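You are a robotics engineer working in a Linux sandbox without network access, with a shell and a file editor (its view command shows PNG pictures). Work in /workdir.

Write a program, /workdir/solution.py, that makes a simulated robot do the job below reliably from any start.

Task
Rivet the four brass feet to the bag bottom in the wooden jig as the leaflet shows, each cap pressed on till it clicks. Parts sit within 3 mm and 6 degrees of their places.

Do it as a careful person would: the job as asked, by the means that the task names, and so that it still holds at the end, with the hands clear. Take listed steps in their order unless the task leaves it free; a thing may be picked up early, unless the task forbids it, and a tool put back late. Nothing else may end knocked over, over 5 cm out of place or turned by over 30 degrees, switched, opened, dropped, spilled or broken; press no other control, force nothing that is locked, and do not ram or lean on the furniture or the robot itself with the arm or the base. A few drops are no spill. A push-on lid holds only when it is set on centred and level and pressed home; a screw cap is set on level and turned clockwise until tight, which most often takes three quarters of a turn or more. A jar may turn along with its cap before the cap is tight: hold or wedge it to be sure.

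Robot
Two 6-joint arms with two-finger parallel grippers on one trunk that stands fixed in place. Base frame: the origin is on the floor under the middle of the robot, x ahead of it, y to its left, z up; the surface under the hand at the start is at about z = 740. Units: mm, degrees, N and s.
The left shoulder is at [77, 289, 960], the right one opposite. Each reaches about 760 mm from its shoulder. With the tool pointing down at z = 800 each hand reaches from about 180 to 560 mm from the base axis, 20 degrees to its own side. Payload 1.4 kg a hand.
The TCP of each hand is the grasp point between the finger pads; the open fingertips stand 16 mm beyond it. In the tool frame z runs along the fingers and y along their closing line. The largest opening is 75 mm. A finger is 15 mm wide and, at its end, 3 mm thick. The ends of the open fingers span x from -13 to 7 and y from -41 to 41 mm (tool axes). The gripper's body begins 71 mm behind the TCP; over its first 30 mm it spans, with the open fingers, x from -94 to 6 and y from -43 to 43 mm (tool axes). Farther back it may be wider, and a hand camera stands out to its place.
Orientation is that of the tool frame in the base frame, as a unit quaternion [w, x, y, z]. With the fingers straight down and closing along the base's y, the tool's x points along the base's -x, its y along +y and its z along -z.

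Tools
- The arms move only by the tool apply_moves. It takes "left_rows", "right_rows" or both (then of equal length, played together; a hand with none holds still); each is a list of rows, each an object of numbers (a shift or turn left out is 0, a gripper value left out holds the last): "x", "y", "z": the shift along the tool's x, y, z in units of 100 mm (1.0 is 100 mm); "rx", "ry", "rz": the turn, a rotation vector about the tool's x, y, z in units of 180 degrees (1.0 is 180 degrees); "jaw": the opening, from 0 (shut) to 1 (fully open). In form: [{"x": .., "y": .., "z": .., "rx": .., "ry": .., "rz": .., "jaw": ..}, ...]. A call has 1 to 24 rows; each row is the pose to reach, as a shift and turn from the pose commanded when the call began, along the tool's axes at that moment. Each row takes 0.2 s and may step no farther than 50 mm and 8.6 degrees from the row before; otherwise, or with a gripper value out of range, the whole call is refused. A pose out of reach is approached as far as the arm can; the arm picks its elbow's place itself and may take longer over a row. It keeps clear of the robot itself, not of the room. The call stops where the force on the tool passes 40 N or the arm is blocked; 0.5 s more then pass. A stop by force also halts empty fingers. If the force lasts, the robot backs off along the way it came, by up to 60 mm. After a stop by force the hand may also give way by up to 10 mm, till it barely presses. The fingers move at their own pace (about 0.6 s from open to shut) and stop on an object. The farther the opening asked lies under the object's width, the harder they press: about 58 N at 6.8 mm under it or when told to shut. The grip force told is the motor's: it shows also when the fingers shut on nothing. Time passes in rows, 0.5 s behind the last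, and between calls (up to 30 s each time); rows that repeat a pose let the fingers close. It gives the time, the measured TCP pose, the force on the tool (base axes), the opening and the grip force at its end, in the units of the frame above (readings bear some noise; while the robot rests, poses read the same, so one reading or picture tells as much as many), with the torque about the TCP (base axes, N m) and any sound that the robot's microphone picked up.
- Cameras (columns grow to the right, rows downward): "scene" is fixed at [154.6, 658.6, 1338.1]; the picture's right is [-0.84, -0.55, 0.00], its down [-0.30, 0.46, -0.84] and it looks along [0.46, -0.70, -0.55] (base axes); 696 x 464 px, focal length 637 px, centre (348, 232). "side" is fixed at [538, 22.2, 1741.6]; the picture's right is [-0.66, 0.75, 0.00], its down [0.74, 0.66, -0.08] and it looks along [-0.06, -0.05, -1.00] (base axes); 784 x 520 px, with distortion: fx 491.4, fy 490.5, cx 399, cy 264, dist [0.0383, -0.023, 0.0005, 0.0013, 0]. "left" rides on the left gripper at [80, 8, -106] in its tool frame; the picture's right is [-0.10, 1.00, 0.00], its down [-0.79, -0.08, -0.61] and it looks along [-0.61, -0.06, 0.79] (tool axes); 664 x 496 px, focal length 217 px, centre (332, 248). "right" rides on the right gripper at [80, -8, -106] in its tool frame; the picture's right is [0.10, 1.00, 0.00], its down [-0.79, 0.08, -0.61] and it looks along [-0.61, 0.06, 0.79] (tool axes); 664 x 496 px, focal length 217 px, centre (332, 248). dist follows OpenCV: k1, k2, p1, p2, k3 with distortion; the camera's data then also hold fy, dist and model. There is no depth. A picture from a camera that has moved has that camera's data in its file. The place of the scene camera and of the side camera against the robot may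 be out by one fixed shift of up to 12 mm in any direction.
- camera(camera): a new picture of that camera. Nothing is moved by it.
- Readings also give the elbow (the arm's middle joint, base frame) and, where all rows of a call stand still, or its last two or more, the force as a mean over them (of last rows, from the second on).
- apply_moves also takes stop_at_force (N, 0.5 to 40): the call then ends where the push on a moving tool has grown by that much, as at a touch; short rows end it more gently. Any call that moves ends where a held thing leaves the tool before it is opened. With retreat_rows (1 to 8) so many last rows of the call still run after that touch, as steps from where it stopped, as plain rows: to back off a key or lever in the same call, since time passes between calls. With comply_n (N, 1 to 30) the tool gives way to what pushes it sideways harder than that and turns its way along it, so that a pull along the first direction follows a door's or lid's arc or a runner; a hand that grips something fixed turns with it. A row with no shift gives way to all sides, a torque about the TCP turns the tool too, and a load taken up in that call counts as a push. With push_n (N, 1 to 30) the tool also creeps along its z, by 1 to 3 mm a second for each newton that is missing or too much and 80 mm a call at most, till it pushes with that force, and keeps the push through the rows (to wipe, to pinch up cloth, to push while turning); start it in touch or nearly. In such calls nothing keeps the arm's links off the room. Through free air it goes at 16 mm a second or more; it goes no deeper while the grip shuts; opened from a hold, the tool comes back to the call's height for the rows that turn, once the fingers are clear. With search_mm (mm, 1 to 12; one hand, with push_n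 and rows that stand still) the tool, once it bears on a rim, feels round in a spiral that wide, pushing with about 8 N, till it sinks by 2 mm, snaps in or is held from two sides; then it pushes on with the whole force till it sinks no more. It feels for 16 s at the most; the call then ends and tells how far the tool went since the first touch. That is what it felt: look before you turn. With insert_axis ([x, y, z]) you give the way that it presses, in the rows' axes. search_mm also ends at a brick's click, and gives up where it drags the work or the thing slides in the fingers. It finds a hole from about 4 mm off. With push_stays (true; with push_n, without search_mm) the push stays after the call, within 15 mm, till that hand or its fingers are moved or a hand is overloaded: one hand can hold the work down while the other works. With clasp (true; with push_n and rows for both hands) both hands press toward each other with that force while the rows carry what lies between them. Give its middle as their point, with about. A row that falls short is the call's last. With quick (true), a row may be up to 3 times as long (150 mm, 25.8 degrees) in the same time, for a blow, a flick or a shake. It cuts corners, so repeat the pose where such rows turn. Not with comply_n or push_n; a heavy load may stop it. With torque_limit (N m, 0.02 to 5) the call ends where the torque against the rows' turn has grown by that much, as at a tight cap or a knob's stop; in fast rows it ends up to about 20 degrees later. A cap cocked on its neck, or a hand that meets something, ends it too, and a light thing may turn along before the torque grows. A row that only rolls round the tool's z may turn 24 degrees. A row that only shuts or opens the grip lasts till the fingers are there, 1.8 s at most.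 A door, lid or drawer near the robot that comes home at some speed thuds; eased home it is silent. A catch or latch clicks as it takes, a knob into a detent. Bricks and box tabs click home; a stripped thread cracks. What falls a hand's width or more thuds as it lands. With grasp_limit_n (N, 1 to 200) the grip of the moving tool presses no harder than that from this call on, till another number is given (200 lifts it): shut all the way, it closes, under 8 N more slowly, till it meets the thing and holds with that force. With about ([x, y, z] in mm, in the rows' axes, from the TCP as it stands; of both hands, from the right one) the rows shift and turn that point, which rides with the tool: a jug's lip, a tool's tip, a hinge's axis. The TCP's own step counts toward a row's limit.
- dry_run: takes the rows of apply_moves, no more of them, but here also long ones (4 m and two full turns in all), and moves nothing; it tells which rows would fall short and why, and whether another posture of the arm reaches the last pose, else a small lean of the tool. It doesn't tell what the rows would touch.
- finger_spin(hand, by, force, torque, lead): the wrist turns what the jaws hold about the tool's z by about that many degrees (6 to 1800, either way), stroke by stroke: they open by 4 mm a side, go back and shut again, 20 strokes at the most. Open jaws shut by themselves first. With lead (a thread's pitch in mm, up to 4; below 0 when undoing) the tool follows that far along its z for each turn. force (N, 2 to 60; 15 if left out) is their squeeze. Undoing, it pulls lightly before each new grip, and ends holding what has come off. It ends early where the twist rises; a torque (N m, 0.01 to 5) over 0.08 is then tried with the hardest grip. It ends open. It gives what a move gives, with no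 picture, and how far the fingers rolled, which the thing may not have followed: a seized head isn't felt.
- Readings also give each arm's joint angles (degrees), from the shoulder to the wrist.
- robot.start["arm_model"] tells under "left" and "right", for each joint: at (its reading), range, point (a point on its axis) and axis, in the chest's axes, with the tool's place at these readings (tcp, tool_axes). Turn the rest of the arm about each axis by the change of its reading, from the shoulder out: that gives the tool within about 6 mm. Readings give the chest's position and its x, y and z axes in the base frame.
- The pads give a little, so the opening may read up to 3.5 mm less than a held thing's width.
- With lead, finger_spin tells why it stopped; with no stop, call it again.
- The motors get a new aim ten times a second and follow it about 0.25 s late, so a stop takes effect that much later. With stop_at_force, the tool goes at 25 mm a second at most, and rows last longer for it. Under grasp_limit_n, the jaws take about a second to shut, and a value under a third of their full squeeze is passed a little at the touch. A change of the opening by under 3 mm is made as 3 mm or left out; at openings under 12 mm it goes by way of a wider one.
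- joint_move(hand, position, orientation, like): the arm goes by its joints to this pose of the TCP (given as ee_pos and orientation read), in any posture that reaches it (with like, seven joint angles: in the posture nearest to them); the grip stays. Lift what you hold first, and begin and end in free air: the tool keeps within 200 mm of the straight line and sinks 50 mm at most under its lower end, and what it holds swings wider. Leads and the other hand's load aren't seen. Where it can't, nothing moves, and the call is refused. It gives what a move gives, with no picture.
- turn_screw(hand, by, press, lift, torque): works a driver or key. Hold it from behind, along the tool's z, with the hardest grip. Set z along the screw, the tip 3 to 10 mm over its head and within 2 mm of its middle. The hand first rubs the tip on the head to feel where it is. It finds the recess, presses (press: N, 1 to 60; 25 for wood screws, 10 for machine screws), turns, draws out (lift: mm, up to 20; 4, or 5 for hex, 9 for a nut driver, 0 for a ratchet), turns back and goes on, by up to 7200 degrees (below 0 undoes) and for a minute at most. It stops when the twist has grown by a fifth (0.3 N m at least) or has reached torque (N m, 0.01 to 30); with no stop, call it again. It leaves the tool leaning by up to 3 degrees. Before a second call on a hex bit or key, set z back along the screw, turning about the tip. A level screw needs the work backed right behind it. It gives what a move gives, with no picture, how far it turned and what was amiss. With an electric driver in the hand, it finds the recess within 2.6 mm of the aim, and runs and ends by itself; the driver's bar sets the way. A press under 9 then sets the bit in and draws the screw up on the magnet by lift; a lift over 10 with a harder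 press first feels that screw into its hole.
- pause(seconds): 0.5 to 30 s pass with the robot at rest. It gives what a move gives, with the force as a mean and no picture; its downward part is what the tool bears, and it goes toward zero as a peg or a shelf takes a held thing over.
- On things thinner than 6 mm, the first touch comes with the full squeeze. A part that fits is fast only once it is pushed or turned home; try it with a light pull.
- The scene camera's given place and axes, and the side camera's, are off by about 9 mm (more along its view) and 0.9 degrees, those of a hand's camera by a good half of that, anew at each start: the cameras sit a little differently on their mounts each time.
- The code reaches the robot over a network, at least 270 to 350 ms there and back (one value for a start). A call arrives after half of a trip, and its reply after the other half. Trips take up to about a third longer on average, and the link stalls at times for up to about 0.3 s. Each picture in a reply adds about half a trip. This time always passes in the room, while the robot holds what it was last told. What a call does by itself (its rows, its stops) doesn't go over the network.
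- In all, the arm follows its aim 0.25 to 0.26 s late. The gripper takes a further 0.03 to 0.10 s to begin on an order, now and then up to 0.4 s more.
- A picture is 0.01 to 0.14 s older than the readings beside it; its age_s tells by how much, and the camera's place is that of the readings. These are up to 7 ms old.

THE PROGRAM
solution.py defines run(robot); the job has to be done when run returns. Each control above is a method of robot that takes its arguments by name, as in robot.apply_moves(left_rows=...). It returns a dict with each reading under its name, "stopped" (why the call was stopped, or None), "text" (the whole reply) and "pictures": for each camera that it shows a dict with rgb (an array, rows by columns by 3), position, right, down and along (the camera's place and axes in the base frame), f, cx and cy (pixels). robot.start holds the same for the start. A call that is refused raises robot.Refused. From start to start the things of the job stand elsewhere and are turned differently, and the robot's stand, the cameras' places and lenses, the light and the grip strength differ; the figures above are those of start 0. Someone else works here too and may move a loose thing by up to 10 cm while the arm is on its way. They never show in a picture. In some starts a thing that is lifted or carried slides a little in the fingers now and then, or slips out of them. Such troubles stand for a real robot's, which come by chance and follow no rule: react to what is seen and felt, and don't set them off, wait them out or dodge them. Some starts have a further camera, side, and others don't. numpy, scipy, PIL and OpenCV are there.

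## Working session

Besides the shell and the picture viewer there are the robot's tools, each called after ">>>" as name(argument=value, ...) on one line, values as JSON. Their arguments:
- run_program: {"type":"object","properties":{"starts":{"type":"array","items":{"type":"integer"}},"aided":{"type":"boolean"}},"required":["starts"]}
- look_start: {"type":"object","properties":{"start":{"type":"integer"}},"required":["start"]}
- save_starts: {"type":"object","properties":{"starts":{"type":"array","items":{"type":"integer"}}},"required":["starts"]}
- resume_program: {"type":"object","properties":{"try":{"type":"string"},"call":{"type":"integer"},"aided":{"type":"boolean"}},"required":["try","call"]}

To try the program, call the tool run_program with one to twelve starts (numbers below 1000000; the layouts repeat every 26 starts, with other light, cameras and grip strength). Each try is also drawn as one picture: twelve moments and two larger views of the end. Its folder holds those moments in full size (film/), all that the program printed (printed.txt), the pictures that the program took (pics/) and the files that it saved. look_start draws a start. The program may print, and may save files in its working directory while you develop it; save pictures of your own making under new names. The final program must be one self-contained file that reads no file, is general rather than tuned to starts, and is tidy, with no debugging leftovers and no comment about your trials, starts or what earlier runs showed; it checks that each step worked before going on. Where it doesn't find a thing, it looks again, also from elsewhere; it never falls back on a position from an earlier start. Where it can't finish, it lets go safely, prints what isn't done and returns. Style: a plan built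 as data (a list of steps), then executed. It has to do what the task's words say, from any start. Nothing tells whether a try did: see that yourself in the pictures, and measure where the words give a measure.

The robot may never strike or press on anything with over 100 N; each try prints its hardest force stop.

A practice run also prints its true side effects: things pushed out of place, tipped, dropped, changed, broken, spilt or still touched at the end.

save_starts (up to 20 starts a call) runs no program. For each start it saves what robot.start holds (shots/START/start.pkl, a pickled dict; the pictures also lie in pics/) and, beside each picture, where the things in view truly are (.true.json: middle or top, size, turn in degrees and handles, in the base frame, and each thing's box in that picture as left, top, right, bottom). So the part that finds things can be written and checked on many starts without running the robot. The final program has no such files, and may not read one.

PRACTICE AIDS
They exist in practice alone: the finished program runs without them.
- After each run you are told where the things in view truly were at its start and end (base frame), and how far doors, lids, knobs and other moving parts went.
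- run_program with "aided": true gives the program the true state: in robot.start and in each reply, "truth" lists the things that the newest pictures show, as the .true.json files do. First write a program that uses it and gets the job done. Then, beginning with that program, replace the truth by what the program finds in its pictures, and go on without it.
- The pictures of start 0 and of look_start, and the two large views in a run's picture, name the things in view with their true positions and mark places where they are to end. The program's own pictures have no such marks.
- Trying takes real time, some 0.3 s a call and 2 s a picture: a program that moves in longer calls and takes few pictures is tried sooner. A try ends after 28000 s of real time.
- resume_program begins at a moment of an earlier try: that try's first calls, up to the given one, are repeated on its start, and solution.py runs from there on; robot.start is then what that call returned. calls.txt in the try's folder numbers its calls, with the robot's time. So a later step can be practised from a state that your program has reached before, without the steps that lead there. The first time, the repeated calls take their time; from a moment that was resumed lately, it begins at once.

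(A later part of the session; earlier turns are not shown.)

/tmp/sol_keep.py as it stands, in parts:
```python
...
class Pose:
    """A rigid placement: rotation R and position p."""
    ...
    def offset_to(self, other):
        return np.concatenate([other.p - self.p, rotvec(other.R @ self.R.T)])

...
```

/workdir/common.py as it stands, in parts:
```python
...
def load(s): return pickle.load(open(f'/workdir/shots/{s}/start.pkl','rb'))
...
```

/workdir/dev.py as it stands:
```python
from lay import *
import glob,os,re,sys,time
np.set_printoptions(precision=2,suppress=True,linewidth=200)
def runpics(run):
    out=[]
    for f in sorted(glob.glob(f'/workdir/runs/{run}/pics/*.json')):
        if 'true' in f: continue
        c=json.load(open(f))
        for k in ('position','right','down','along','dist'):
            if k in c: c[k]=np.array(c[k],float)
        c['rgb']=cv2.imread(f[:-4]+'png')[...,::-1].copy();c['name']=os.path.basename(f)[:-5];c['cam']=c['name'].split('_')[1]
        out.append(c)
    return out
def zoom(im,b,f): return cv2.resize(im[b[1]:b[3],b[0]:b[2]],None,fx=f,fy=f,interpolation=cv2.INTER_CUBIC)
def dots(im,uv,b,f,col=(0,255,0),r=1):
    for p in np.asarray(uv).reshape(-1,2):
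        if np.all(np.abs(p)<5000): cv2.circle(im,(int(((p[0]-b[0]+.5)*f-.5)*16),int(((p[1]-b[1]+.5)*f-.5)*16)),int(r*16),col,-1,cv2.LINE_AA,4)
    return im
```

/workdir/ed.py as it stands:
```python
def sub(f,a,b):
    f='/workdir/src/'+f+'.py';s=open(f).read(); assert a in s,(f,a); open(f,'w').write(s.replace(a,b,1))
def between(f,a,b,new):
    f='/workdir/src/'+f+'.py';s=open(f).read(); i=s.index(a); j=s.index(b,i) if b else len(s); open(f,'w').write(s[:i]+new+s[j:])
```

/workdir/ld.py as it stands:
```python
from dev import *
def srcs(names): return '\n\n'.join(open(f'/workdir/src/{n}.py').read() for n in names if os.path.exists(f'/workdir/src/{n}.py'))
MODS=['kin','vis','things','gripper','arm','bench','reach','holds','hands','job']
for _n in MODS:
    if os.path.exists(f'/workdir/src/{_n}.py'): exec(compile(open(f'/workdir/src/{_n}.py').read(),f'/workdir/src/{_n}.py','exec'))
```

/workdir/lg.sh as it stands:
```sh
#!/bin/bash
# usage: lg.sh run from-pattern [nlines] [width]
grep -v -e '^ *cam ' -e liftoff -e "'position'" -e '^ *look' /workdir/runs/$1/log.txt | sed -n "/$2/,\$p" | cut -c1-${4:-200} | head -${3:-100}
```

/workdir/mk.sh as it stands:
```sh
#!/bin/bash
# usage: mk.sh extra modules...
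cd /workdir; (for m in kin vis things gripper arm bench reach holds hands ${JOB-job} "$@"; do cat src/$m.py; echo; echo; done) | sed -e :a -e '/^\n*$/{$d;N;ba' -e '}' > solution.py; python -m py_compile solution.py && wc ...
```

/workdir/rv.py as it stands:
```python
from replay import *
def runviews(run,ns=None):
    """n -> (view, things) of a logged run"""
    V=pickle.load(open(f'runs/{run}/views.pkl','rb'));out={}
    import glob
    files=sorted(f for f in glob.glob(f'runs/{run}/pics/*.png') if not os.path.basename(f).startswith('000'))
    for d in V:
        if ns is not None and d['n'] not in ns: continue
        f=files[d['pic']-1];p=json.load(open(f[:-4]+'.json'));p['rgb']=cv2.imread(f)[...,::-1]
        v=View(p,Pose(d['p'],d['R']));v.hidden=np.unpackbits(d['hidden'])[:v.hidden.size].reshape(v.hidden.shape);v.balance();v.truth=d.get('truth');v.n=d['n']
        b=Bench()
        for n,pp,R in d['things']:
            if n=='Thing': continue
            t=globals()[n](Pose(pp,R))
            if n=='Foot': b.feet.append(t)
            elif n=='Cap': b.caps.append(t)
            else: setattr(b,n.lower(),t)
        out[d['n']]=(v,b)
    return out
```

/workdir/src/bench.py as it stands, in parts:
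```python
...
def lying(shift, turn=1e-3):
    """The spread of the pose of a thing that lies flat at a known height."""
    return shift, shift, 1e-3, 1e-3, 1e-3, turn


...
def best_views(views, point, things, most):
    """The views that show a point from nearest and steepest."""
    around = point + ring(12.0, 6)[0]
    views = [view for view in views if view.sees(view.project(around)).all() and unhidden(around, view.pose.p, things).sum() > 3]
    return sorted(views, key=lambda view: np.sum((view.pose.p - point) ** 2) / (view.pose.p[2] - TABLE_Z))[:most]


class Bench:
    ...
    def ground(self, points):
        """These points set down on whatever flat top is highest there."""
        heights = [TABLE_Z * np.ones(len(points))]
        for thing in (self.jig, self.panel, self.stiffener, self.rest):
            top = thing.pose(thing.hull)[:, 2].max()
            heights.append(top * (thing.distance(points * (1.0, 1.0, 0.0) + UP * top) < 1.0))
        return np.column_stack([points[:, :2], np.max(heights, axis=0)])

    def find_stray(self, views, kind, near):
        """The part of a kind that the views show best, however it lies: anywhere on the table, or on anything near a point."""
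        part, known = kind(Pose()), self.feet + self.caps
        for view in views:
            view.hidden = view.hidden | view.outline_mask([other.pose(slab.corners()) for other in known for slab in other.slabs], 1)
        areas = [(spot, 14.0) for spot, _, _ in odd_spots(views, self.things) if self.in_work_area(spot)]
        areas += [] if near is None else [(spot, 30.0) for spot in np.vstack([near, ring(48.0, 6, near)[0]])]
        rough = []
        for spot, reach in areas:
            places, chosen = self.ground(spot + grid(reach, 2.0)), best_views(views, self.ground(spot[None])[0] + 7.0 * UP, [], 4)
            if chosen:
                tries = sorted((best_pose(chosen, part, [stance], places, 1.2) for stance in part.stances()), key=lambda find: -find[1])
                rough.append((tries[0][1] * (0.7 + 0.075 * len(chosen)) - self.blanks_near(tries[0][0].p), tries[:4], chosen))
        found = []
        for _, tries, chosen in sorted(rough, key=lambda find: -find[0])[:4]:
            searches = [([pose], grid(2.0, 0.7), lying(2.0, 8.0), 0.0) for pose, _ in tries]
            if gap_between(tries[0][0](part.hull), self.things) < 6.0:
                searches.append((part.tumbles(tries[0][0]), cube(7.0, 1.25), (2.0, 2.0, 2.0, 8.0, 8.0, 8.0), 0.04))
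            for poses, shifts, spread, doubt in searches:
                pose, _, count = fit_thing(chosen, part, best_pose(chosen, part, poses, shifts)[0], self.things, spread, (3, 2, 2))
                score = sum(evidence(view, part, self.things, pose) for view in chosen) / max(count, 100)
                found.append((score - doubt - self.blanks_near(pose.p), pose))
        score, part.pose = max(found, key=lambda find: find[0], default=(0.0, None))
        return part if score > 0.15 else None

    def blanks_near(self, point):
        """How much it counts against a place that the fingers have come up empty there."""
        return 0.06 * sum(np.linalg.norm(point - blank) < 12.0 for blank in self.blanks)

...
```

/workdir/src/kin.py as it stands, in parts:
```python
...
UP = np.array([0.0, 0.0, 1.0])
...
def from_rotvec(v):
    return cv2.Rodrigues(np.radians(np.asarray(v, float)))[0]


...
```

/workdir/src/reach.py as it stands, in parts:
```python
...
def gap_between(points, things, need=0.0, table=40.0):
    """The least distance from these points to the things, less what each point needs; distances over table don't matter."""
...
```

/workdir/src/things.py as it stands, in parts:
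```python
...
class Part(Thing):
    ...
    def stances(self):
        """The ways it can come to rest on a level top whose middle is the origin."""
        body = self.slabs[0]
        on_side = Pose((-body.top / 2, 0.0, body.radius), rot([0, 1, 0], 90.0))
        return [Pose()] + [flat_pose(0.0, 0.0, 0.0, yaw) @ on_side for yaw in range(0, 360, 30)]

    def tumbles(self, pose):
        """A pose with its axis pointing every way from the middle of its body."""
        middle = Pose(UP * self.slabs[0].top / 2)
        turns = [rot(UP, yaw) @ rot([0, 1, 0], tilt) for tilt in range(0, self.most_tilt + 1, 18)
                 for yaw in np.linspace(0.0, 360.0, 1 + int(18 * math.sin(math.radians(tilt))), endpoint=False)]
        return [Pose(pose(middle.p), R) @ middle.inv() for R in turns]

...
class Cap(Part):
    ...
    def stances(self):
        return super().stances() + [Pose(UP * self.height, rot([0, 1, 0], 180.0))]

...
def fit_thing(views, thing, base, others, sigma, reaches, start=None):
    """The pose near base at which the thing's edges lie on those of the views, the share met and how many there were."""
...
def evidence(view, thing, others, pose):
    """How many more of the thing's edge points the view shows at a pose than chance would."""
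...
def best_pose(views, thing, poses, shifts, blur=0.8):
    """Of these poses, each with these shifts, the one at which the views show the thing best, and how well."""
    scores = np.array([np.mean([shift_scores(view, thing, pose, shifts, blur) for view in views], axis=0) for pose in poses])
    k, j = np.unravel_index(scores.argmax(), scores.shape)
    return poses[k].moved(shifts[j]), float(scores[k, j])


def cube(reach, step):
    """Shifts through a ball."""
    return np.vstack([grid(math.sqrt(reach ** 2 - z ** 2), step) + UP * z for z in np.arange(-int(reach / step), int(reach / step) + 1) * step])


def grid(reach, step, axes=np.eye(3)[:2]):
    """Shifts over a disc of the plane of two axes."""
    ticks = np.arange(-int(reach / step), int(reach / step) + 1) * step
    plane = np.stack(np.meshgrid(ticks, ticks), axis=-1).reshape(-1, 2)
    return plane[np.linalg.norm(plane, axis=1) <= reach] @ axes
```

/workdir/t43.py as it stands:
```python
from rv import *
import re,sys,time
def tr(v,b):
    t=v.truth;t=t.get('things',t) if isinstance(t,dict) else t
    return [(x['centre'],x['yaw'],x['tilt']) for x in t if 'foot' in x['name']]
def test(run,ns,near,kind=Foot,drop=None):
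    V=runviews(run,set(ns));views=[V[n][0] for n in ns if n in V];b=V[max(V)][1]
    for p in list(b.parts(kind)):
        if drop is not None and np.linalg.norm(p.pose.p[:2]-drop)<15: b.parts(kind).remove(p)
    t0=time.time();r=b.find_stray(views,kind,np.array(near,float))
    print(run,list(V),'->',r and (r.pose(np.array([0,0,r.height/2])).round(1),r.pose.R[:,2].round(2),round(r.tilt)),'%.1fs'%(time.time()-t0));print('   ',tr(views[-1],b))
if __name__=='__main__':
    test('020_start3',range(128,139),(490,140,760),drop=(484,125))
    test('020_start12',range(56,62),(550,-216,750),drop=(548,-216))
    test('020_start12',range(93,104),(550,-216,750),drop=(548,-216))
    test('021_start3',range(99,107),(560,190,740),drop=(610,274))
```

View /workdir/v/m.png

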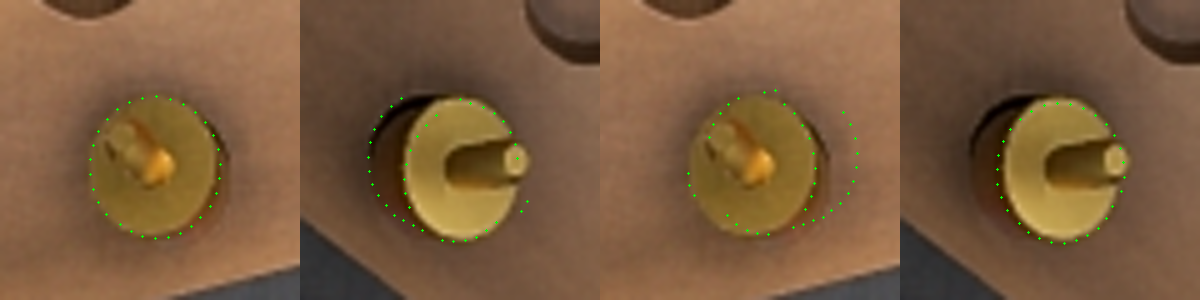

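```bash
cd /workdir; python - <<'P'
from ed import *
between('bench','''        rough = []
        for spot, reach in areas:''','''    def blanks_near''','''        rough = []
        for spot, reach in areas:
            places, chosen = self.ground(spot + grid(reach, 2.0)), best_views(views, self.ground(spot[None])[0] + 7.0 * UP, [], 4)
            if chosen:
                poses, score = likeliest(chosen, part, part.stances(), places, 4)
                rough.append((score * (0.7 + 0.075 * len(chosen)) - self.blanks_near(poses[0].p), poses, chosen))
        found = []
        for _, poses, chosen in sorted(rough, key=lambda find: -find[0])[:4]:
            starts = [(best_pose(chosen, part, [pose], grid(2.0, 0.7))[0], lying(2.0, 8.0), 0.0) for pose in poses]
            if gap_between(poses[0](part.hull), self.things) < 6.0:
                starts += [(pose, (2.0, 2.0, 2.0, 8.0, 8.0, 8.0), 0.04) for pose in likeliest(chosen, part, part.tumbles(poses[0]), cube(7.0, 1.4), 8)[0]]
            for start, spread, doubt in starts:
                pose, _, count = fit_thing(chosen, part, start, self.things, spread, (3, 2, 2))
                score = sum(evidence(view, part, self.things, pose) for view in chosen) / max(count, 100)
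                found.append((score - doubt - self.blanks_near(pose.p), pose))
        score, part.pose = max(found, key=lambda find: find[0], default=(0.0, None))
        return part if score > 0.15 else None

''')
sub('things','''def cube(reach''','''def likeliest(views, thing, poses, shifts, count):
    """So many of these poses, each at its best shift, the best first; and the score of that one."""
    finds = sorted((best_pose(views, thing, [pose], shifts, 1.2) for pose in poses), key=lambda find: -find[1])
    return [pose for pose, _ in finds[:count]], finds[0][1]


def cube(reach''')
P
OMP_NUM_THREADS=1 python t43.py; ./mk.sh devlog
```

```text
020_start3 [131, 133, 135, 137] -> (array([482.4, 119.3, 749. ]), array([-0.33, -0.94,  0.  ]), 90) 4.9s
    [([492.0, 106.0, 749.0], -18.0, 90), ([569.0, 175.0, 754.0], 4.0, 0), ([475.0, -94.0, 764.0], -146.0, 0), ([576.0, 114.0, 754.0], 144.0, 0)]
020_start12 [59, 61] -> (array([ 544.7, -215.5,  766.8]), array([-0.53,  0.18,  0.83]), 34) 5.1s
    [([575.0, -273.0, 754.0], 49.0, 0), ([579.0, 176.0, 754.0], -79.0, 0), ([689.0, 74.0, 754.0], -19.0, 0), ([520.0, -194.0, 766.0], 3.0, 43)]
020_start12 [94, 96, 98, 100, 103] -> (array([ 543.5, -191.7,  764.8]), array([-0.41,  0.91,  0.  ]), 90) 14.6s
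    [([575.0, -273.0, 754.0], 49.0, 0), ([579.0, 176.0, 754.0], -79.0, 0), ([689.0, 74.0, 754.0], -19.0, 0), ([520.0, -170.0, 765.0], 21.0, 90)]
021_start3 [100, 102, 104, 106] -> (array([609.6, 274.1, 754.5]), array([-0.,  0.,  1.]), 0) 5.3s
    [([476.0, 55.0, 764.0], -119.0, 0), ([621.0, 259.0, 754.0], 13.0, 0), ([476.0, -94.0, 764.0], -148.0, 0), ([576.0, 114.0, 754.0], 144.0, 0)]
2065 solution.py
```

>>> run_program(starts=[4,7], aided=true)

```text
start 4: the program ran to its end; ended at 724 s after 376 calls; force stops 0; side effects: none; picture: runs/022_start4/film.png
truly, at the start (base frame, mm): red bottom panel middle [554.0, 69.0, 755.0], turned -89.0 degrees; bottom stiffener middle [641.0, 71.0, 756.0], turned -89.0 degrees; brass bag foot middle [473.0, 235.0, 754.0], turned 170.0 degrees; brass bag foot middle [516.0, 353.0, 754.0], turned 114.0 degrees; brass bag foot middle [459.0, 282.0, 754.0], turned 96.0 degrees; brass bag foot middle [578.0, 252.0, 754.0], turned 105.0 degrees; rivet cap middle [605.0, -72.0, 746.0], turned -73.0 degrees; rivet cap middle [377.0, 43.0, 746.0], turned -159.0 degrees; rivet cap middle [378.0, -46.0, 746.0], turned -171.0 degrees; rivet cap middle [574.0, -119.0, 746.0], turned 102.0 degrees; black cord lock plunger middle [460.0, 437.0, 763.0], turned -90.0 degrees; cord lock spring middle [460.0, 493.0, 755.0], turned -90.0 degrees; teal cord lock plunger middle [520.0, 437.0, 763.0], turned -90.0 degrees; cord lock spring middle [520.0, 493.0, 755.0], turned -90.0 degrees; spring block middle [520.0, 465.0, 746.0], turned -90.0 degrees; red cord lock plunger middle [580.0, 437.0, 763.0], turned -90.0 degrees
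truly, at the end (base frame, mm): red bottom panel middle [460.0, 80.0, 765.0], turned 90.0 degrees; bottom stiffener middle [461.0, 81.0, 769.0], turned -90.0 degrees; brass bag foot middle [476.0, 156.0, 764.0], turned 170.0 degrees; brass bag foot middle [444.0, 5.0, 764.0], turned 71.0 degrees; brass bag foot middle [476.0, 5.0, 764.0], turned 66.0 degrees; brass bag foot middle [444.0, 155.0, 764.0], turned 88.0 degrees; rivet cap middle [445.0, 155.0, 778.0], turned -59.0 degrees; rivet cap middle [477.0, 5.0, 778.0], turned -161.0 degrees; rivet cap middle [476.0, 156.0, 778.0], turned -143.0 degrees; rivet cap middle [444.0, 5.0, 778.0], turned 117.0 degrees; black cord lock plunger middle [460.0, 437.0, 763.0], turned -90.0 degrees; cord lock spring middle [460.0, 493.0, 755.0], turned -90.0 degrees; teal cord lock plunger middle [520.0, 437.0, 763.0], turned -90.0 degrees; cord lock spring middle [520.0, 493.0, 755.0], turned -90.0 degrees; spring block middle [520.0, 465.0, 746.0], turned -90.0 degrees; red cord lock plunger middle [580.0, 437.0, 763.0], turned -90.0 degrees
press cap 2 on till it clicks: row 1 steps farther than a row can; nothing moved
All four feet are riveted.
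calls 376 cpu 56

start 7: the program ran to its end; ended at 691 s after 373 calls; force stops 0; side effects: none; picture: runs/022_start7/film.png
truly, at the start (base frame, mm): red bottom panel middle [545.0, -16.0, 755.0], turned -91.0 degrees; bottom stiffener middle [632.0, -17.0, 756.0], turned -91.0 degrees; brass bag foot middle [500.0, 265.0, 754.0], turned 12.0 degrees; brass bag foot middle [311.0, 65.0, 754.0], turned -176.0 degrees; brass bag foot middle [367.0, -29.0, 754.0], turned 152.0 degrees; brass bag foot middle [572.0, 145.0, 754.0], turned -158.0 degrees; rivet cap middle [540.0, -192.0, 746.0], turned 66.0 degrees; rivet cap middle [667.0, -240.0, 746.0], turned -32.0 degrees; rivet cap middle [396.0, -224.0, 746.0], turned -10.0 degrees; rivet cap middle [306.0, -25.0, 746.0], turned -21.0 degrees; black cord lock plunger middle [460.0, 337.0, 763.0], turned -90.0 degrees; teal cord lock plunger middle [520.0, 337.0, 763.0], turned -90.0 degrees; panel rest middle [590.0, -17.0, 747.0], turned -91.0 degrees; cord lock spring middle [460.0, 393.0, 755.0], turned -90.0 degrees; spring block middle [520.0, 365.0, 746.0], turned -90.0 degrees; red cord lock plunger middle [580.0, 337.0, 763.0], turned -90.0 degrees
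truly, at the end (base frame, mm): red bottom panel middle [459.0, -19.0, 765.0], turned -90.0 degrees; bottom stiffener middle [460.0, -20.0, 769.0], turned -90.0 degrees; brass bag foot middle [475.0, 56.0, 764.0], turned -162.0 degrees; brass bag foot middle [476.0, -95.0, 764.0], turned 136.0 degrees; brass bag foot middle [444.0, 56.0, 764.0], turned -169.0 degrees; rivet cap middle [444.0, -95.0, 778.0], turned 81.0 degrees; rivet cap middle [444.0, 56.0, 777.0], turned 12.0 degrees; rivet cap middle [476.0, 56.0, 778.0], turned 11.0 degrees; rivet cap middle [476.0, -95.0, 777.0], turned -36.0 degrees; black cord lock plunger middle [460.0, 337.0, 763.0], turned -90.0 degrees; teal cord lock plunger middle [520.0, 337.0, 763.0], turned -90.0 degrees; spring block middle [520.0, 365.0, 746.0], turned -90.0 degrees; barrel block middle [520.0, 755.0, 746.0], turned -90.0 degrees
press cap 1 on till it clicks: the cap is not where it was
All four feet are riveted.
calls 373 cpu 64
```

```bash
cd /workdir; ./lg.sh 022_start4 '== press cap 1' 130 190
```

```text
== press cap 1 on till it clicks #206
 loose [([380.0, 44.0, 740.0], 0), ([379.0, -45.0, 740.0], 0), ([571.0, -122.0, 740.0], 0), ([604.0, -76.0, 740.0], 0)]
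 TAKE left cap at [380.  44. 740.] cost 1.4 lean15 roll-0 yaw-30 grip [ 2.5  0.  19.6] q [ 39.  41. 102.  22.  91.   8.]
    fit cap [380.4  43.9 740. ] d[ 0.53 -0.17 -0.    0.    0.   -0.  ] share 0.87 n54
  glide #209 t400 F[-0.  0. -1.] w30.0 g0 to [378.1  45.2 773.6] err [-0.56  0.77  0.51 -0.2   0.01 -0.16]
    fit cap [380.   43.8 740. ] d[-0.34 -0.12  0.    0.    0.   -0.  ] share 0.86 n56
  glide #211 t402 F[-1.  1.  3.] w30.0 g0 to [377.7  45.1 759.6] err [-1.17  1.53  0.45  0.23  0.23 -0.18]
  glide #212 t403 F[-0.  1.  0.] w30.0 g0 to [377.7  45.1 759.6] err [-1.3   1.16  0.44  0.23  0.35  0.08]
  glide #213 t404 F[0. 0. 0.] w30.0 g0 to [377.7  45.1 759.6] err [ 1.36 -0.22  0.85 -0.05 -0.27 -0.06]
  glide #214 t406 F[ 1. -0.  1.] w30.0 g0 to [377.7  45.1 759.6] err [-0.23 -0.28  1.14  0.   -0.06 -0.  ]
  CALL #215 t407 F[0. 0. 0.] w15.0 g40 {'grasp_limit_n': 40.0} [] [376.0, 43.2, 757.6]
    fit cap [380.3  44.1 740.2] d[-0.04 -0.05  0.06  0.01 -0.   -0.01] share 1.00 n30
 glide #217 t410 F[-0.  0. -1.] w15.0 g40 to [378.4  45.3 782.6] err [ 0.42 -0.52 -1.67  0.2   0.13  0.  ]
   load at [380.8  44.  760.4] tilt 0.3 grip [ 3.15 -0.06 20.23]
 PUT cap at [477.5   4.3 771.2]
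    load at [477.    2.4 797.7] tilt 0.3 grip [ 3.15 -0.06 20.23]
  glide #221 t416 F[ 0. -0.  1.] w15.0 g40 to [475.6   5.5 806.5] err [ 1.22 -1.2  -0.92 -0.14 -0.37 -0.13]
    load at [479.3   3.  785.4] tilt 0.4 grip [ 3.15 -0.06 20.23]
  glide #223 t418 F[-1.  0. -0.] w15.0 g40 to [475.6   5.5 802.5] err [-0.17 -0.54 -1.24  0.05  0.04  0.37]
  glide #224 t420 F[-2.  1.  2.] w15.0 g40 to [475.6   5.5 789. ] err [ 0.6  -0.35  3.05  0.04 -0.2  -0.11]
    load at [478.5   3.8 772.2] tilt 0.2 grip [ 3.15 -0.06 20.23]
 CALL #226 t422 F[-1.  0.  0.] w24.0 g0 {} ['heard: snap'] [476.6, 7.9, 790.3]
 confirm
    fit cap [477.7   4.1 773.2] d[ 0.18 -0.14  1.99 -0.37  0.16 -0.  ] share 0.91 n107
    fit cap [477.4   4.4 773.9] d[-0.11  0.13  2.69 -0.26  0.01 -0.  ] share 0.92 n107
 CONFIRMED cap [-0.11  0.13  2.69] tilt 0.3
 PRESS left cost 1.1 lean15 roll0 yaw-31
  glide #234 t437 F[-4.  2.  1.] w0.0 g15 to [478.3   3.8 805.3] err [ 0.23 -1.    0.38  0.02  0.04  0.03]
  glide #235 t438 F[ 0. -0.  3.] w0.0 g15 to [478.3   3.8 796.3] err [ 1.92 -1.45  8.9  -0.47 -0.39 -0.07]
  push #236 t441 F[ 1. -2. 14.] w0.0 g16 [478.64   3.72 802.75]
  push #237 t443 F[ 0. -1. 20.] w0.0 g15 [478.09   4.42 801.45]
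  push #238 t445 F[-1.  1. 24.] w0.0 g16 [476.18   5.57 798.74]
  push #239 t447 F[-1.  0. 29.] w0.0 g16 [474.34   7.22 792.83]
== press cap 2 on till it clicks #241
 loose [([379.0, -45.0, 740.0], 0), ([571.0, -122.0, 740.0], 0), ([604.0, -76.0, 740.0], 0)]
 TAKE left cap at [379. -45. 740.] cost 1.1 lean5 roll-0 yaw-45 grip [ 1.4  0.  18.9] q [47. 63. 60. 53. 89.  2.]
    fit cap [379.  -44.5 740. ] d[ 0.03 -0.01  0.   -0.   -0.   -0.  ] share 0.73 n44
  glide #245 t466 F[0. 0. 1.] w30.0 g0 to [378.9 -44.4 773. ] err [ 43.81 -34.49 108.22 -11.45 -14.33  -0.19]
    fit cap [379.6 -44.3 740. ] d[ 0.63  0.25  0.   -0.    0.   -0.  ] share 0.76 n45
  glide #248 t477 F[-0.  0.  0.] w30.0 g0 to [379.5 -44.1 759. ] err [ 44.42 -38.13 104.55 -11.43 -13.96  -0.22]
  glide #250 t486 F[-0.  1. -0.] w30.0 g0 to [379.5 -44.1 759. ] err [ 42.09 -35.82 101.95 -11.06 -13.11  -0.11]
  glide #252 t496 F[-1.  2. -0.] w30.0 g0 to [379.5 -44.1 759. ] err [ 41.53 -36.58  98.52 -10.81 -12.84   0.2 ]
  glide #254 t505 F[-2.  2. -1.] w30.0 g0 to [379.5 -44.1 759. ] err [ 39.97 -35.15  97.13 -10.61 -12.42  -0.04]
 RECOVER #255 Refused('row 1 steps farther than a row can; nothing moved')
 TRUTH [('tom panel', [460.0, 79.0, 765.0], 90.0, 0), ('stiffener', [461.0, 80.0, 769.0], -90.0, 0), (' bag foot', [477.0, 155.0, 764.0], 169.0, 0), (' bag foot', [444.0, 5.0, 764.0], 71.0, 
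 loose [([380.0, -44.0, 740.0], 0), ([571.0, -122.0, 740.0], 0), ([604.0, -76.0, 740.0], 0)]
 TAKE left cap at [380. -44. 740.] cost 1.1 lean5 roll-0 yaw-45 grip [ 1.4  0.  18.9] q [47. 63. 59. 53. 89.  1.]
    fit cap [378.9 -45.3 740. ] d[-0.72 -1.03 -0.    0.    0.    0.  ] share 0.79 n53
  glide #260 t516 F[-3.  2.  0.] w30.0 g0 to [378.8 -45.2 773. ] err [-8.47  5.38 -9.09  1.32  2.24  0.59]
    fit cap [379.1 -45.7 740. ] d[ 0.19 -0.36  0.   -0.    0.   -0.  ] share 0.80 n54
  glide #262 t518 F[-0.  1.  3.] w30.0 g0 to [379.  -45.5 759. ] err [-9.27  5.51  1.3   1.43  2.18  0.48]
  glide #263 t520 F[-2.  2.  2.] w30.0 g0 to [379.  -45.5 759. ] err [-8.76  5.9   1.22  1.45  1.92  0.49]
  glide #264 t522 F[-1. -0.  3.] w30.0 g0 to [379.  -45.5 759. ] err [-8.58  6.4   1.34  1.3   1.87  0.3 ]
  glide #265 t523 F[-1. -1.  3.] w30.0 g0 to [379.  -45.5 759. ] err [-8.44  6.52  1.24  1.42  1.81  0.06]
  CALL #266 t525 F[-2.  1.  3.] w14.7 g40 {'grasp_limit_n': 40.0} [] [370.3, -39.7, 758.2]
    fit cap [378.5 -46.6 740.1] d[-0.16  0.13 -0.04  0.   -0.   -0.  ] share 0.69 n29
 glide #268 t527 F[-0.  0. -1.] w14.7 g40 to [370.7 -38.5 782.3] err [-3.08  3.13 -5.19  0.71  0.65 -0.01]
   load at [375.8 -43.3 756.5] tilt 1.0 grip [-10.39  -0.02  20.62]
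 PUT cap at [480.9 154.2 771.2]
    load at [477.7 156.2 795.1] tilt 0.5 grip [-10.39  -0.02  20.62]
  glide #272 t534 F[ 1. -0.  0.] w14.7 g40 to [470.1 157.5 806.3] err [-2.26  0.2  -7.1  -0.01  0.87 -0.14]
    load at [478.6 154.4 778.8] tilt 0.9 grip [-10.39  -0.02  20.62]
  glide #274 t536 F[ 1. -1. -1.] w14.7 g40 to [470.1 157.5 802.3] err [-2.17  0.87 -3.74  0.15  0.48  0.13]
  glide #275 t537 F[ 1.  0. -1.] w14.7 g40 to [470.1 157.5 802.3] err [-1.22  0.37 -1.83  0.14  0.37 -0.19]
  glide #276 t538 F[-3.  0.  0.] w14.7 g40 to [470.1 157.5 802.3] err [-0.48 -0.02 -1.15  0.13  0.37  0.37]
  glide #277 t541 F[1. 0. 3.] w14.7 g40 to [470.1 157.5 788.8] err [-0.01 -0.71  2.75 -0.02  0.17  0.05]
    load at [481.3 153.5 771.5] tilt 0.2 grip [-10.39  -0.02  20.62]
 CALL #279 t543 F[-0.  1. -2.] w23.7 g0 {} ['heard: snap'] [465.3, 157.7, 788.4]
 confirm
    fit cap [480.1 154.5 774. ] d[-0.8   0.26  2.82 -0.06 -0.32 -0.  ] share 0.87 n106
    fit cap [479.7 154.6 774.8] d[-1.15  0.35  3.57 -0.18 -0.04 -0.  ] share 0.90 n106
 CONFIRMED cap [-1.15  0.35  3.57] tilt 0.2
 PRESS left cost 0.8 lean10 roll0 yaw-16
  glide #287 t558 F[ 0. -0.  2.] w0.0 g16 to [483.1 153.6 805. ] err [-1.45 -0.37 -0.28  0.12  0.42 -0.02]
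  glide #288 t559 F[ 2. -1. -0.] w0.0 g15 to [483.1 153.6 805. ] err [-0.2  -0.69  0.45 -0.11 -0.34 -0.13]
  glide #289 t562 F[-1.  1.  5.] w0.0 g16 to [483.1 153.6 796. ] err [ 0.01 -0.87  8.23 -0.21 -0.1   0.05]
  push #290 t564 F[ 1.  0. 13.] w0.0 g16 [482.15 153.07 802.76]
  push #291 t566 F[-0. -1. 20.] w0.0 g15 [481.79 153.65 801.67]
  push #292 t567 F[-2.  1. 26.] w0.0 g15 [481.59 153.69 800.74]
  push #293 t569 F[-1.  0. 28.] w0.0 g16 [478.36 155.46 795.01]
== press cap 3 on till it clicks #295
 loose [([571.0, -122.0, 740.0], 0), ([604.0, -76.0, 740.0], 0)]
 TAKE right cap at [ 571. -122.  740.] cost 1.8 lean20 roll0 yaw15 grip [ 3.1  0.  19.8] q [20. 64. 56. 39. 92.  4.]
    fit cap [ 572.4 -122.   740. ] d[ 1.48 -0.33  0.    0.    0.   -0.  ] share 0.87 n54
  glide #299 t584 F[-0. -0.  0.] w30.0 g0 to [ 568.6 -123.   773.7] err [ 3.51 -0.53  0.14  0.22 -0.02 -0.07]
    fit cap [ 571.7 -120.5  740. ] d[-0.71  1.51 -0.    0.    0.    0.  ] share 0.95 n56
  glide #301 t586 F[ 0.  1. -0.] w30.0 g0 to [ 567.9 -121.5  759.7] err [ 4.03 -0.74  0.81  0.31 -0.01  0.06]
  glide #302 t588 F[-1. -1. -0.] w30.0 g0 to [ 567.9 -121.5  759.7] err [ 2.85  0.08 -1.17  0.03 -0.27 -0.35]
  glide #303 t589 F[-1.  0.  1.] w30.0 g0 to [ 567.9 -121.5  759.7] err [ 2.46  0.09  0.51 -0.15 -0.18 -0.03]
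  glide #304 t590 F[ 0.  1. -1.] w30.0 g0 to [ 567.9 -121.5  759.7] err [ 3.19  0.13  0.61 -0.01 -0.28 -0.1 ]
  CALL #305 t592 F[-2. -0.  1.] w14.4 g33 {'grasp_limit_n': 40.0} [] [575.3, -114.4, 764.3]
    fit cap [ 571.8 -121.5  740.5] d[-0.34 -0.24 -0.26  0.04  0.01 -0.06] share 0.88 n42
 glide #307 t594 F[ 0. -0. -0.] w14.4 g33 to [ 574.8 -120.5  786.6] err [ 4.68  0.98  3.88  0.24 -0.81  0.04]
   load at [ 576.8 -120.1  766.7] tilt 0.7 grip [11.51 -0.15 21.38]
 PUT cap at [445.5   5.  771.2]
    load at [448.5   4.2 801.6] tilt 0.5 grip [11.51 -0.15 21.38]
  glide #311 t600 F[-1. -2.  0.] w14.4 g32 to [448.2   6.6 810.3] err [ 1.05 -1.72 -0.96  0.03 -0.09  0.02]
    load at [446.5   3.9 786.1] tilt 0.1 grip [11.51 -0.15 21.38]
  glide #313 t603 F[ 0. -1.  0.] w14.4 g32 to [448.2   6.6 806.3] err [-0.24  1.01  0.03  0.12 -0.1   0.12]
  glide #314 t604 F[-1. -1.  1.] w14.4 g32 to [448.2   6.6 806.3] err [ 1.53  0.06  1.44  0.16  0.05 -0.16]
  glide #315 t605 F[-0. -1. -0.] w14.4 g32 to [448.2   6.6 806.3] err [ 1.07  0.08  1.61 -0.14 -0.39 -0.05]
  glide #316 t606 F[ 0.  0. -0.] w14.4 g32 to [448.2   6.6 806.3] err [ 0.53 -0.17  0.94  0.16  0.06 -0.05]
  glide #317 t609 F[-1. -0.  2.] w14.1 g33 to [448.2   6.6 792.8] err [-0.02  0.44  4.23  0.14  0.03  0.05]
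    load at [445.2   5.7 773.4] tilt 0.1 grip [11.51 -0.15 21.38]
 confirm
    fit cap [445.3   5.6 773.7] d[-0.21  0.61  2.47 -0.37  0.24 -0.  ] share 0.97 n106
    fit cap [445.2   5.6 774. ] d[-0.3   0.59  2.81 -0.04  0.14 -0.  ] share 0.94 n106
 CONFIRMED cap [-0.21  0.61  2.47] tilt 0.4
 PRESS left cost 0.8 lean10 roll0 yaw-31
  glide #328 t632 F[ 2. -1.  2.] w0.0 g16 to [447.5   3.8 805. ] err [ 2.35 -0.09 -0.12 -0.1  -0.2   0.16]
  CALL #329 t633 F[-0.  0.  0.] w0.0 g16 {} ['heard: snap'] [447.4, 3.9, 802.9]
  glide #329 t633 F[-0.  0.  0.] w0.0 g16 to [447.5   3.8 805. ] err [ 0.46 -0.05  0.59 -0.04 -0.11 -0.21]
  glide #330 t635 F[0. 1. 4.] w0.0 g16 to [447.5   3.8 796. ] err [ 1.02 -0.21  8.4  -0.22 -0.29 -0.12]
  push #331 t637 F[ 1. -0. 14.] w0.0 g15 [447.72   4.79 802.66]
  push #332 t639 F[-0. -1. 19.] w0.0 g16 [447.84   5.29 801.45]
  push #333 t641 F[-1. -0. 26.] w0.0 g16 [446.92   6.68 799.25]
  push #334 t642 F[ 0. -1. 30.] w0.0 g16 [444.94   7.73 794.52]
== press cap 4 on till it clicks #336
 loose [([604.0, -76.0, 740.0], 0)]
 TAKE right cap at [604. -76. 740.] cost 3.2 lean30 roll0 yaw30 grip [ 4.4  0.  19.9] q [23. 67. 54. 29. 86. -7.]
    fit cap [605.2 -76.2 740. ] d[ 1.51 -0.61 -0.   -0.    0.   -0.  ] share 0.96 n56
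  glide #340 t658 F[0. 1. 0.] w30.3 g0 to [599.9 -79.3 773.5] err [-0.46 -0.82 -2.61 -0.3   0.11  0.2 ]
    fit cap [604.7 -75.7 740. ] d[-0.52  0.54 -0.    0.   -0.    0.  ] share 0.96 n56
  glide #342 t661 F[-2. -0. -0.] w30.3 g0 to [599.4 -78.7 759.5] err [-0.59  0.15 -0.82  0.05 -0.03 -0.14]
  CALL #343 t662 F[ 0. -0.  1.] w14.7 g40 {'grasp_limit_n': 40.0} [] [599.3, -71.2, 760.1]
    fit cap [604.7 -75.  740.5] d[ 0.47  0.19  0.45  0.03  0.02 -0.04] share 0.97 n30
 glide #345 t665 F[ 4.  1. -1.] w14.7 g40 to [599.1 -78.2 781.8] err [1.39 0.76 2.09 0.11 0.01 0.19]
   load at [605.6 -74.5 765.5] tilt 0.1 grip [ 4.12 -0.07 19.86]
 PUT cap at [448.9 154.9 771.2]
    load at [446.3 154.7 803.5] tilt 0.2 grip [ 4.12 -0.07 19.86]
```

View /workdir/runs/022_start4/film.png

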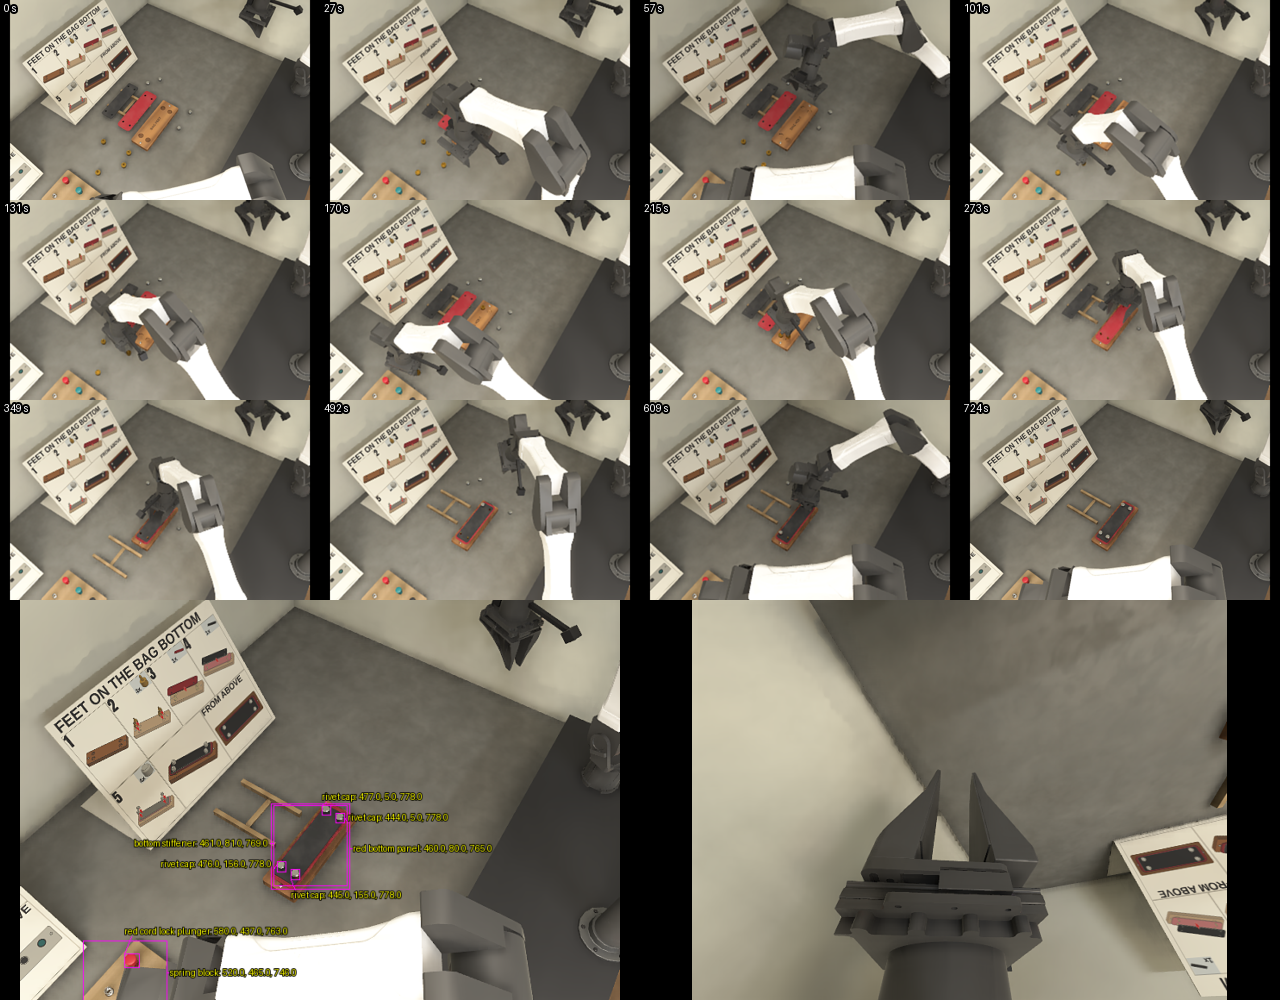

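```bash
cd /workdir; grep -h heard runs/02[0-2]_start*/log.txt | cut -c1-170; cat > t45.py <<'P'
from ld import *
import sys
W=pickle.load(open(f'runs/{sys.argv[1]}/wrench.pkl','rb'));a,b=map(int,sys.argv[2:4]);h=sys.argv[4]
prev=None
for n,name,opt,rep,aims,l,r in W:
    if a<=n<=b:
        aim=[x for x in aims if x[0]==h][0];row=l if h=='left' else r
        A=Pose(aim[1],aim[2])
        if row: A=A@Pose(np.array([row[k] for k in 'xyz'])*100,from_rotvec(np.array([row[k] for k in('rx','ry','rz')])*180))
        P=Pose(rep[h+'_ee_pos'],Rotation.from_quat(np.roll(rep[h+'_orientation'],-1)).as_matrix())
        print(n,name,P.p,'aim-read',P.offset_to(A).round(1),'F',np.round(rep[h+'_ft_force']),'q',rep[h+'_joint angles'],rep[h+'_grip_width'])
P
python t45.py 022_start4 222 262 left; sed -n 224,256p runs/022_start4/calls.txt | cut -c1-200
```

```text
 CALL #315 t590 F[-3. -2. 17.] w15.0 g34 {} ['heard: snap'] [474.2, -93.9, 786.0]
 CALL #347 t639 F[-6. -5. 16.] w14.7 g33 {} ['heard: snap'] [473.4, 52.7, 785.9]
 CALL #377 t684 F[-6. -3. 17.] w14.8 g38 {} ['heard: snap'] [443.6, -95.5, 786.2]
 CALL #413 t738 F[-7. -6. 16.] w14.6 g33 {} ['heard: snap'] [441.7, 53.7, 785.7]
 CALL #238 t440 F[-4.  2. 15.] w14.7 g37 {} ['heard: snap'] [477.7, 5.5, 786.7]
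 CALL #270 t490 F[-3.  0. 19.] w15.0 g36 {} ['heard: snap'] [477.4, 155.5, 786.0]
 CALL #301 t541 F[-4. -3. 16.] w15.0 g36 {} ['heard: snap'] [442.3, 10.1, 790.6]
 CALL #358 t632 F[-5.  3. 24.] w15.0 g37 {} ['heard: snap'] [443.5, 155.6, 784.6]
 CALL #226 t422 F[-1.  0.  0.] w24.0 g0 {} ['heard: snap'] [476.6, 7.9, 790.3]
 CALL #279 t543 F[-0.  1. -2.] w23.7 g0 {} ['heard: snap'] [465.3, 157.7, 788.4]
  CALL #329 t633 F[-0.  0.  0.] w0.0 g16 {} ['heard: snap'] [447.4, 3.9, 802.9]
  CALL #364 t699 F[-1.  0.  0.] w0.0 g15 {} ['heard: snap'] [446.4, 154.6, 801.7]
  CALL #254 t476 F[-1.  0. 18.] w0.0 g36 {} ['heard: snap'] [478.6, -91.4, 796.9]
 CALL #274 t508 F[-1. -1. -1.] w24.6 g0 {} ['heard: snap'] [473.7, 54.7, 795.4]
 CALL #320 t591 F[1. 1. 0.] w23.8 g0 {} ['heard: snap'] [442.5, -95.5, 789.5]
  CALL #366 t674 F[ 1. -1. 16.] w0.0 g29 {} ['heard: snap'] [439.2, 38.9, 798.6]
223 apply_moves [475.8   7.  798.6] aim-read [-0.3  0.3 -0.8 -0.1  0.2 -0.2] F [-1.  0. -0.] q [34.9, 57.9, 0.0, 59.3, 47.9, 90.1, 3.8] 15.0
224 apply_moves [476.6   7.2 789.4] aim-read [-1.4  0.7 -5.8  0.   0.5 -0. ] F [-2.  1.  2.] q [34.8, 58.5, 0.0, 60.2, 46.1, 90.1, 3.4] 15.0
226 apply_moves [476.6   7.9 790.3] aim-read [ 0.6 -0.8 -0.   0.  -0.1 -0.2] F [-1.  0.  0.] q [34.7, 58.4, 0.0, 60.2, 46.3, 89.9, 3.4] 24.0
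227 apply_moves [475.    7.4 819.7] aim-read [ 1.9 -1.1  4.5 -0.3 -0.3  0. ] F [ 1. -0. -1.] q [34.8, 56.0, 0.0, 57.9, 50.9, 89.9, 3.3] 24.0
228 apply_moves [485.5  -4.2 852.4] aim-read [ 0.1  0.3  2.6 -0.   0.   0. ] F [ 2. -2.  0.] q [36.2, 55.0, 0.0, 52.7, 55.0, 99.3, 29.2] 24.0
230 apply_moves [473.8  -6.1 850.9] aim-read [ 0.7 -0.4  2.7 -0.  -0.2 -0.2] F [ 3. -2. -0.] q [35.2, 51.7, 0.0, 59.1, 51.3, 78.7, -28.7] 24.0
232 apply_moves [478.6   6.7 821.6] aim-read [-0.3 -0.3 -0.8  0.2  0.1  0.4] F [-0. -1.  0.] q [34.7, 57.7, 0.0, 54.3, 53.4, 89.7, 2.9] 0.0
234 apply_moves [478.5   4.6 802.6] aim-read [-0.8  1.2 -2.4  0.1  0.2  0.2] F [-4.  2.  1.] q [34.9, 59.0, 0.0, 56.1, 50.1, 89.9, 3.4] 0.0
235 apply_moves [480.6   4.7 802.1] aim-read [ -2.6   1.2 -10.    0.5   0.5   0. ] F [ 0. -0.  3.] q [34.7, 58.6, 0.0, 57.1, 48.8, 89.7, 3.2] 0.0
236 apply_moves [479.    6.1 799.7] aim-read [-28.3  20.3 -49.5   5.1   6.8   0.1] F [ 1. -2. 14.] q [34.6, 59.2, 0.0, 56.4, 49.7, 89.6, 3.1] 0.0
237 apply_moves [478.4   6.7 798.4] aim-read [-42.   30.1 -68.6   7.3  10.    0.1] F [ 0. -1. 20.] q [34.7, 59.1, 0.0, 57.0, 49.3, 89.7, 3.1] 0.0
238 apply_moves [476.4   7.8 795.7] aim-read [-55.1  39.9 -85.    9.4  12.6   0.1] F [-1.  1. 24.] q [34.7, 59.3, 0.0, 57.1, 49.5, 89.6, 3.0] 0.0
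239 apply_moves [474.5   9.4 789.8] aim-read [-68.9  49.7 -96.9  11.4  15.3   0.2] F [-1.  0. 29.] q [34.7, 59.7, 0.0, 57.8, 49.1, 89.7, 3.0] 0.0
240 apply_moves [515.7 -20.  921.3] aim-read [ -35.    24.6 -118.6   10.9   15.     0.1] F [-0. -0. -1.] q [34.6, 45.1, 0.0, 59.0, 42.0, 89.1, 3.2] 0.0
241 apply_moves [ 510.9  -16.2 1075.1] aim-read [   4.1   -4.6 -124.6   11.3   15.     0.3] F [ 1. -0.  0.] q [34.1, 27.6, 0.0, 61.9, 38.0, 87.9, 3.3] 0.0
242 apply_moves [418.1 -72.1 901.4] aim-read [ -38.8   27.5 -103.2   11.4   15.2    0.1] F [-0.  0. -0.] q [46.7, 45.8, 0.0, 59.1, 51.8, 91.9, 0.5] 30.0
244 apply_moves [425.6 -78.7 894.8] aim-read [ -43.4   29.8 -110.8   11.5   15.4    0.1] F [-1.  1. -0.] q [46.5, 46.4, 0.0, 60.0, 48.2, 91.8, 0.4] 30.0
245 apply_moves [425.1 -79.2 878.8] aim-read [ -47.3   33.2 -109.1   11.4   15.3    0.2] F [0. 0. 1.] q [46.5, 49.1, 0.0, 58.3, 49.3, 91.5, 0.6] 30.0
247 apply_moves [434.  -85.1 942.9] aim-read [ -29.7   20.  -115.1   11.7   15.5    0.3] F [ 1. -3.  0.] q [46.8, 38.6, 0.0, 65.4, 41.5, 93.1, -0.1] 30.0
248 apply_moves [426.5 -82.5 861.2] aim-read [ -50.8   38.1 -107.9   11.6   15.5    0.3] F [-0.  0.  0.] q [46.6, 51.1, 0.0, 58.7, 47.2, 91.4, 0.7] 30.0
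249 apply_moves [436.1 -89.3 926.5] aim-read [ -35.1   24.7 -116.5   11.6   15.5    0.1] F [ 1.  0. -0.] q [46.8, 41.8, 0.0, 63.0, 42.4, 92.8, 0.4] 30.0
250 apply_moves [424.5 -79.8 858.6] aim-read [ -50.9   36.9 -107.6   11.5   15.2    0.2] F [-0.  1. -0.] q [46.4, 51.3, 0.0, 58.7, 47.9, 91.0, 0.7] 30.0
251 apply_moves [433.4 -88.5 921.7] aim-read [ -35.9   25.9 -115.5   11.5   15.5    0.1] F [-2.  1. -0.] q [46.9, 42.3, 0.0, 62.9, 43.0, 92.5, 0.7] 30.0
252 apply_moves [423.8 -80.7 855.2] aim-read [ -52.6   38.9 -106.3   11.6   15.4    0. ] F [-1.  2. -0.] q [46.5, 52.0, 0.0, 58.1, 48.2, 91.0, 1.2] 30.0
253 apply_moves [431.9 -86.4 908.2] aim-read [ -39.4   26.7 -112.2   11.4   15.6    0.1] F [-3.  3. -0.] q [46.7, 43.8, 0.0, 62.7, 43.5, 92.2, 0.8] 30.0
254 apply_moves [422.3 -79.2 853.8] aim-read [ -53.1   38.6 -106.9   11.6   15.5    0.3] F [-2.  2. -1.] q [46.5, 51.9, 0.0, 58.6, 48.3, 90.7, 1.0] 30.0
256 apply_moves [432.9 -90.4 981.5] aim-read [ -19.7   13.1 -113.4   11.3   15.1   -0.2] F [ 1. -0. -1.] q [47.2, 36.3, 0.0, 61.8, 44.1, 93.0, 0.8] 0.0
257 joint_move [433.2 -90.  981.2] aim-read [-0.3 -0.4  0.3  0.   0.   0. ] F [-0.  1. -0.] q [47.1, 36.3, 0.0, 61.8, 44.1, 93.0, 0.8] 0.0
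258 apply_moves [369.3 -40.7 789.3] aim-read [-1.3  0.4 -2.6  0.   0.5  0.2] F [ 0.  0. -0.] q [46.7, 60.7, 0.0, 56.4, 60.8, 87.8, 2.2] 30.0
260 apply_moves [371.1 -40.5 762. ] aim-read [-0.2 -0.1 -2.2  0.1 -0.2 -0.1] F [-3.  2.  0.] q [46.6, 62.8, 0.0, 58.6, 56.1, 87.9, 2.2] 30.0
262 apply_moves [369.9 -41.3 758.4] aim-read [ 3.1 -1.3 -9.2 -0.4 -0.8 -0.2] F [-0.  1.  3.] q [46.8, 63.2, 0.0, 58.9, 55.7, 88.0, 2.2] 30.0
224 420.2 s apply_moves
225 420.6 s camera
226 422.4 s apply_moves
227 424.1 s apply_moves
228 426.4 s apply_moves
229 426.7 s camera
230 430.5 s apply_moves
231 430.9 s camera
232 434.1 s apply_moves
233 434.4 s camera
234 436.7 s apply_moves
235 438.5 s apply_moves
236 441.2 s apply_moves
237 443.1 s apply_moves
238 445.0 s apply_moves
239 446.9 s apply_moves
240 450.7 s apply_moves
241 454.3 s apply_moves
242 457.6 s apply_moves
243 458.1 s camera
244 464.2 s apply_moves
245 465.7 s apply_moves
246 466.1 s camera
247 472.1 s apply_moves
248 476.6 s apply_moves
249 482.3 s apply_moves
250 486.2 s apply_moves
251 491.8 s apply_moves
252 495.7 s apply_moves
253 501.4 s apply_moves
254 504.9 s apply_moves
255 508.8 s apply_moves
256 509.8 s joint_move
```

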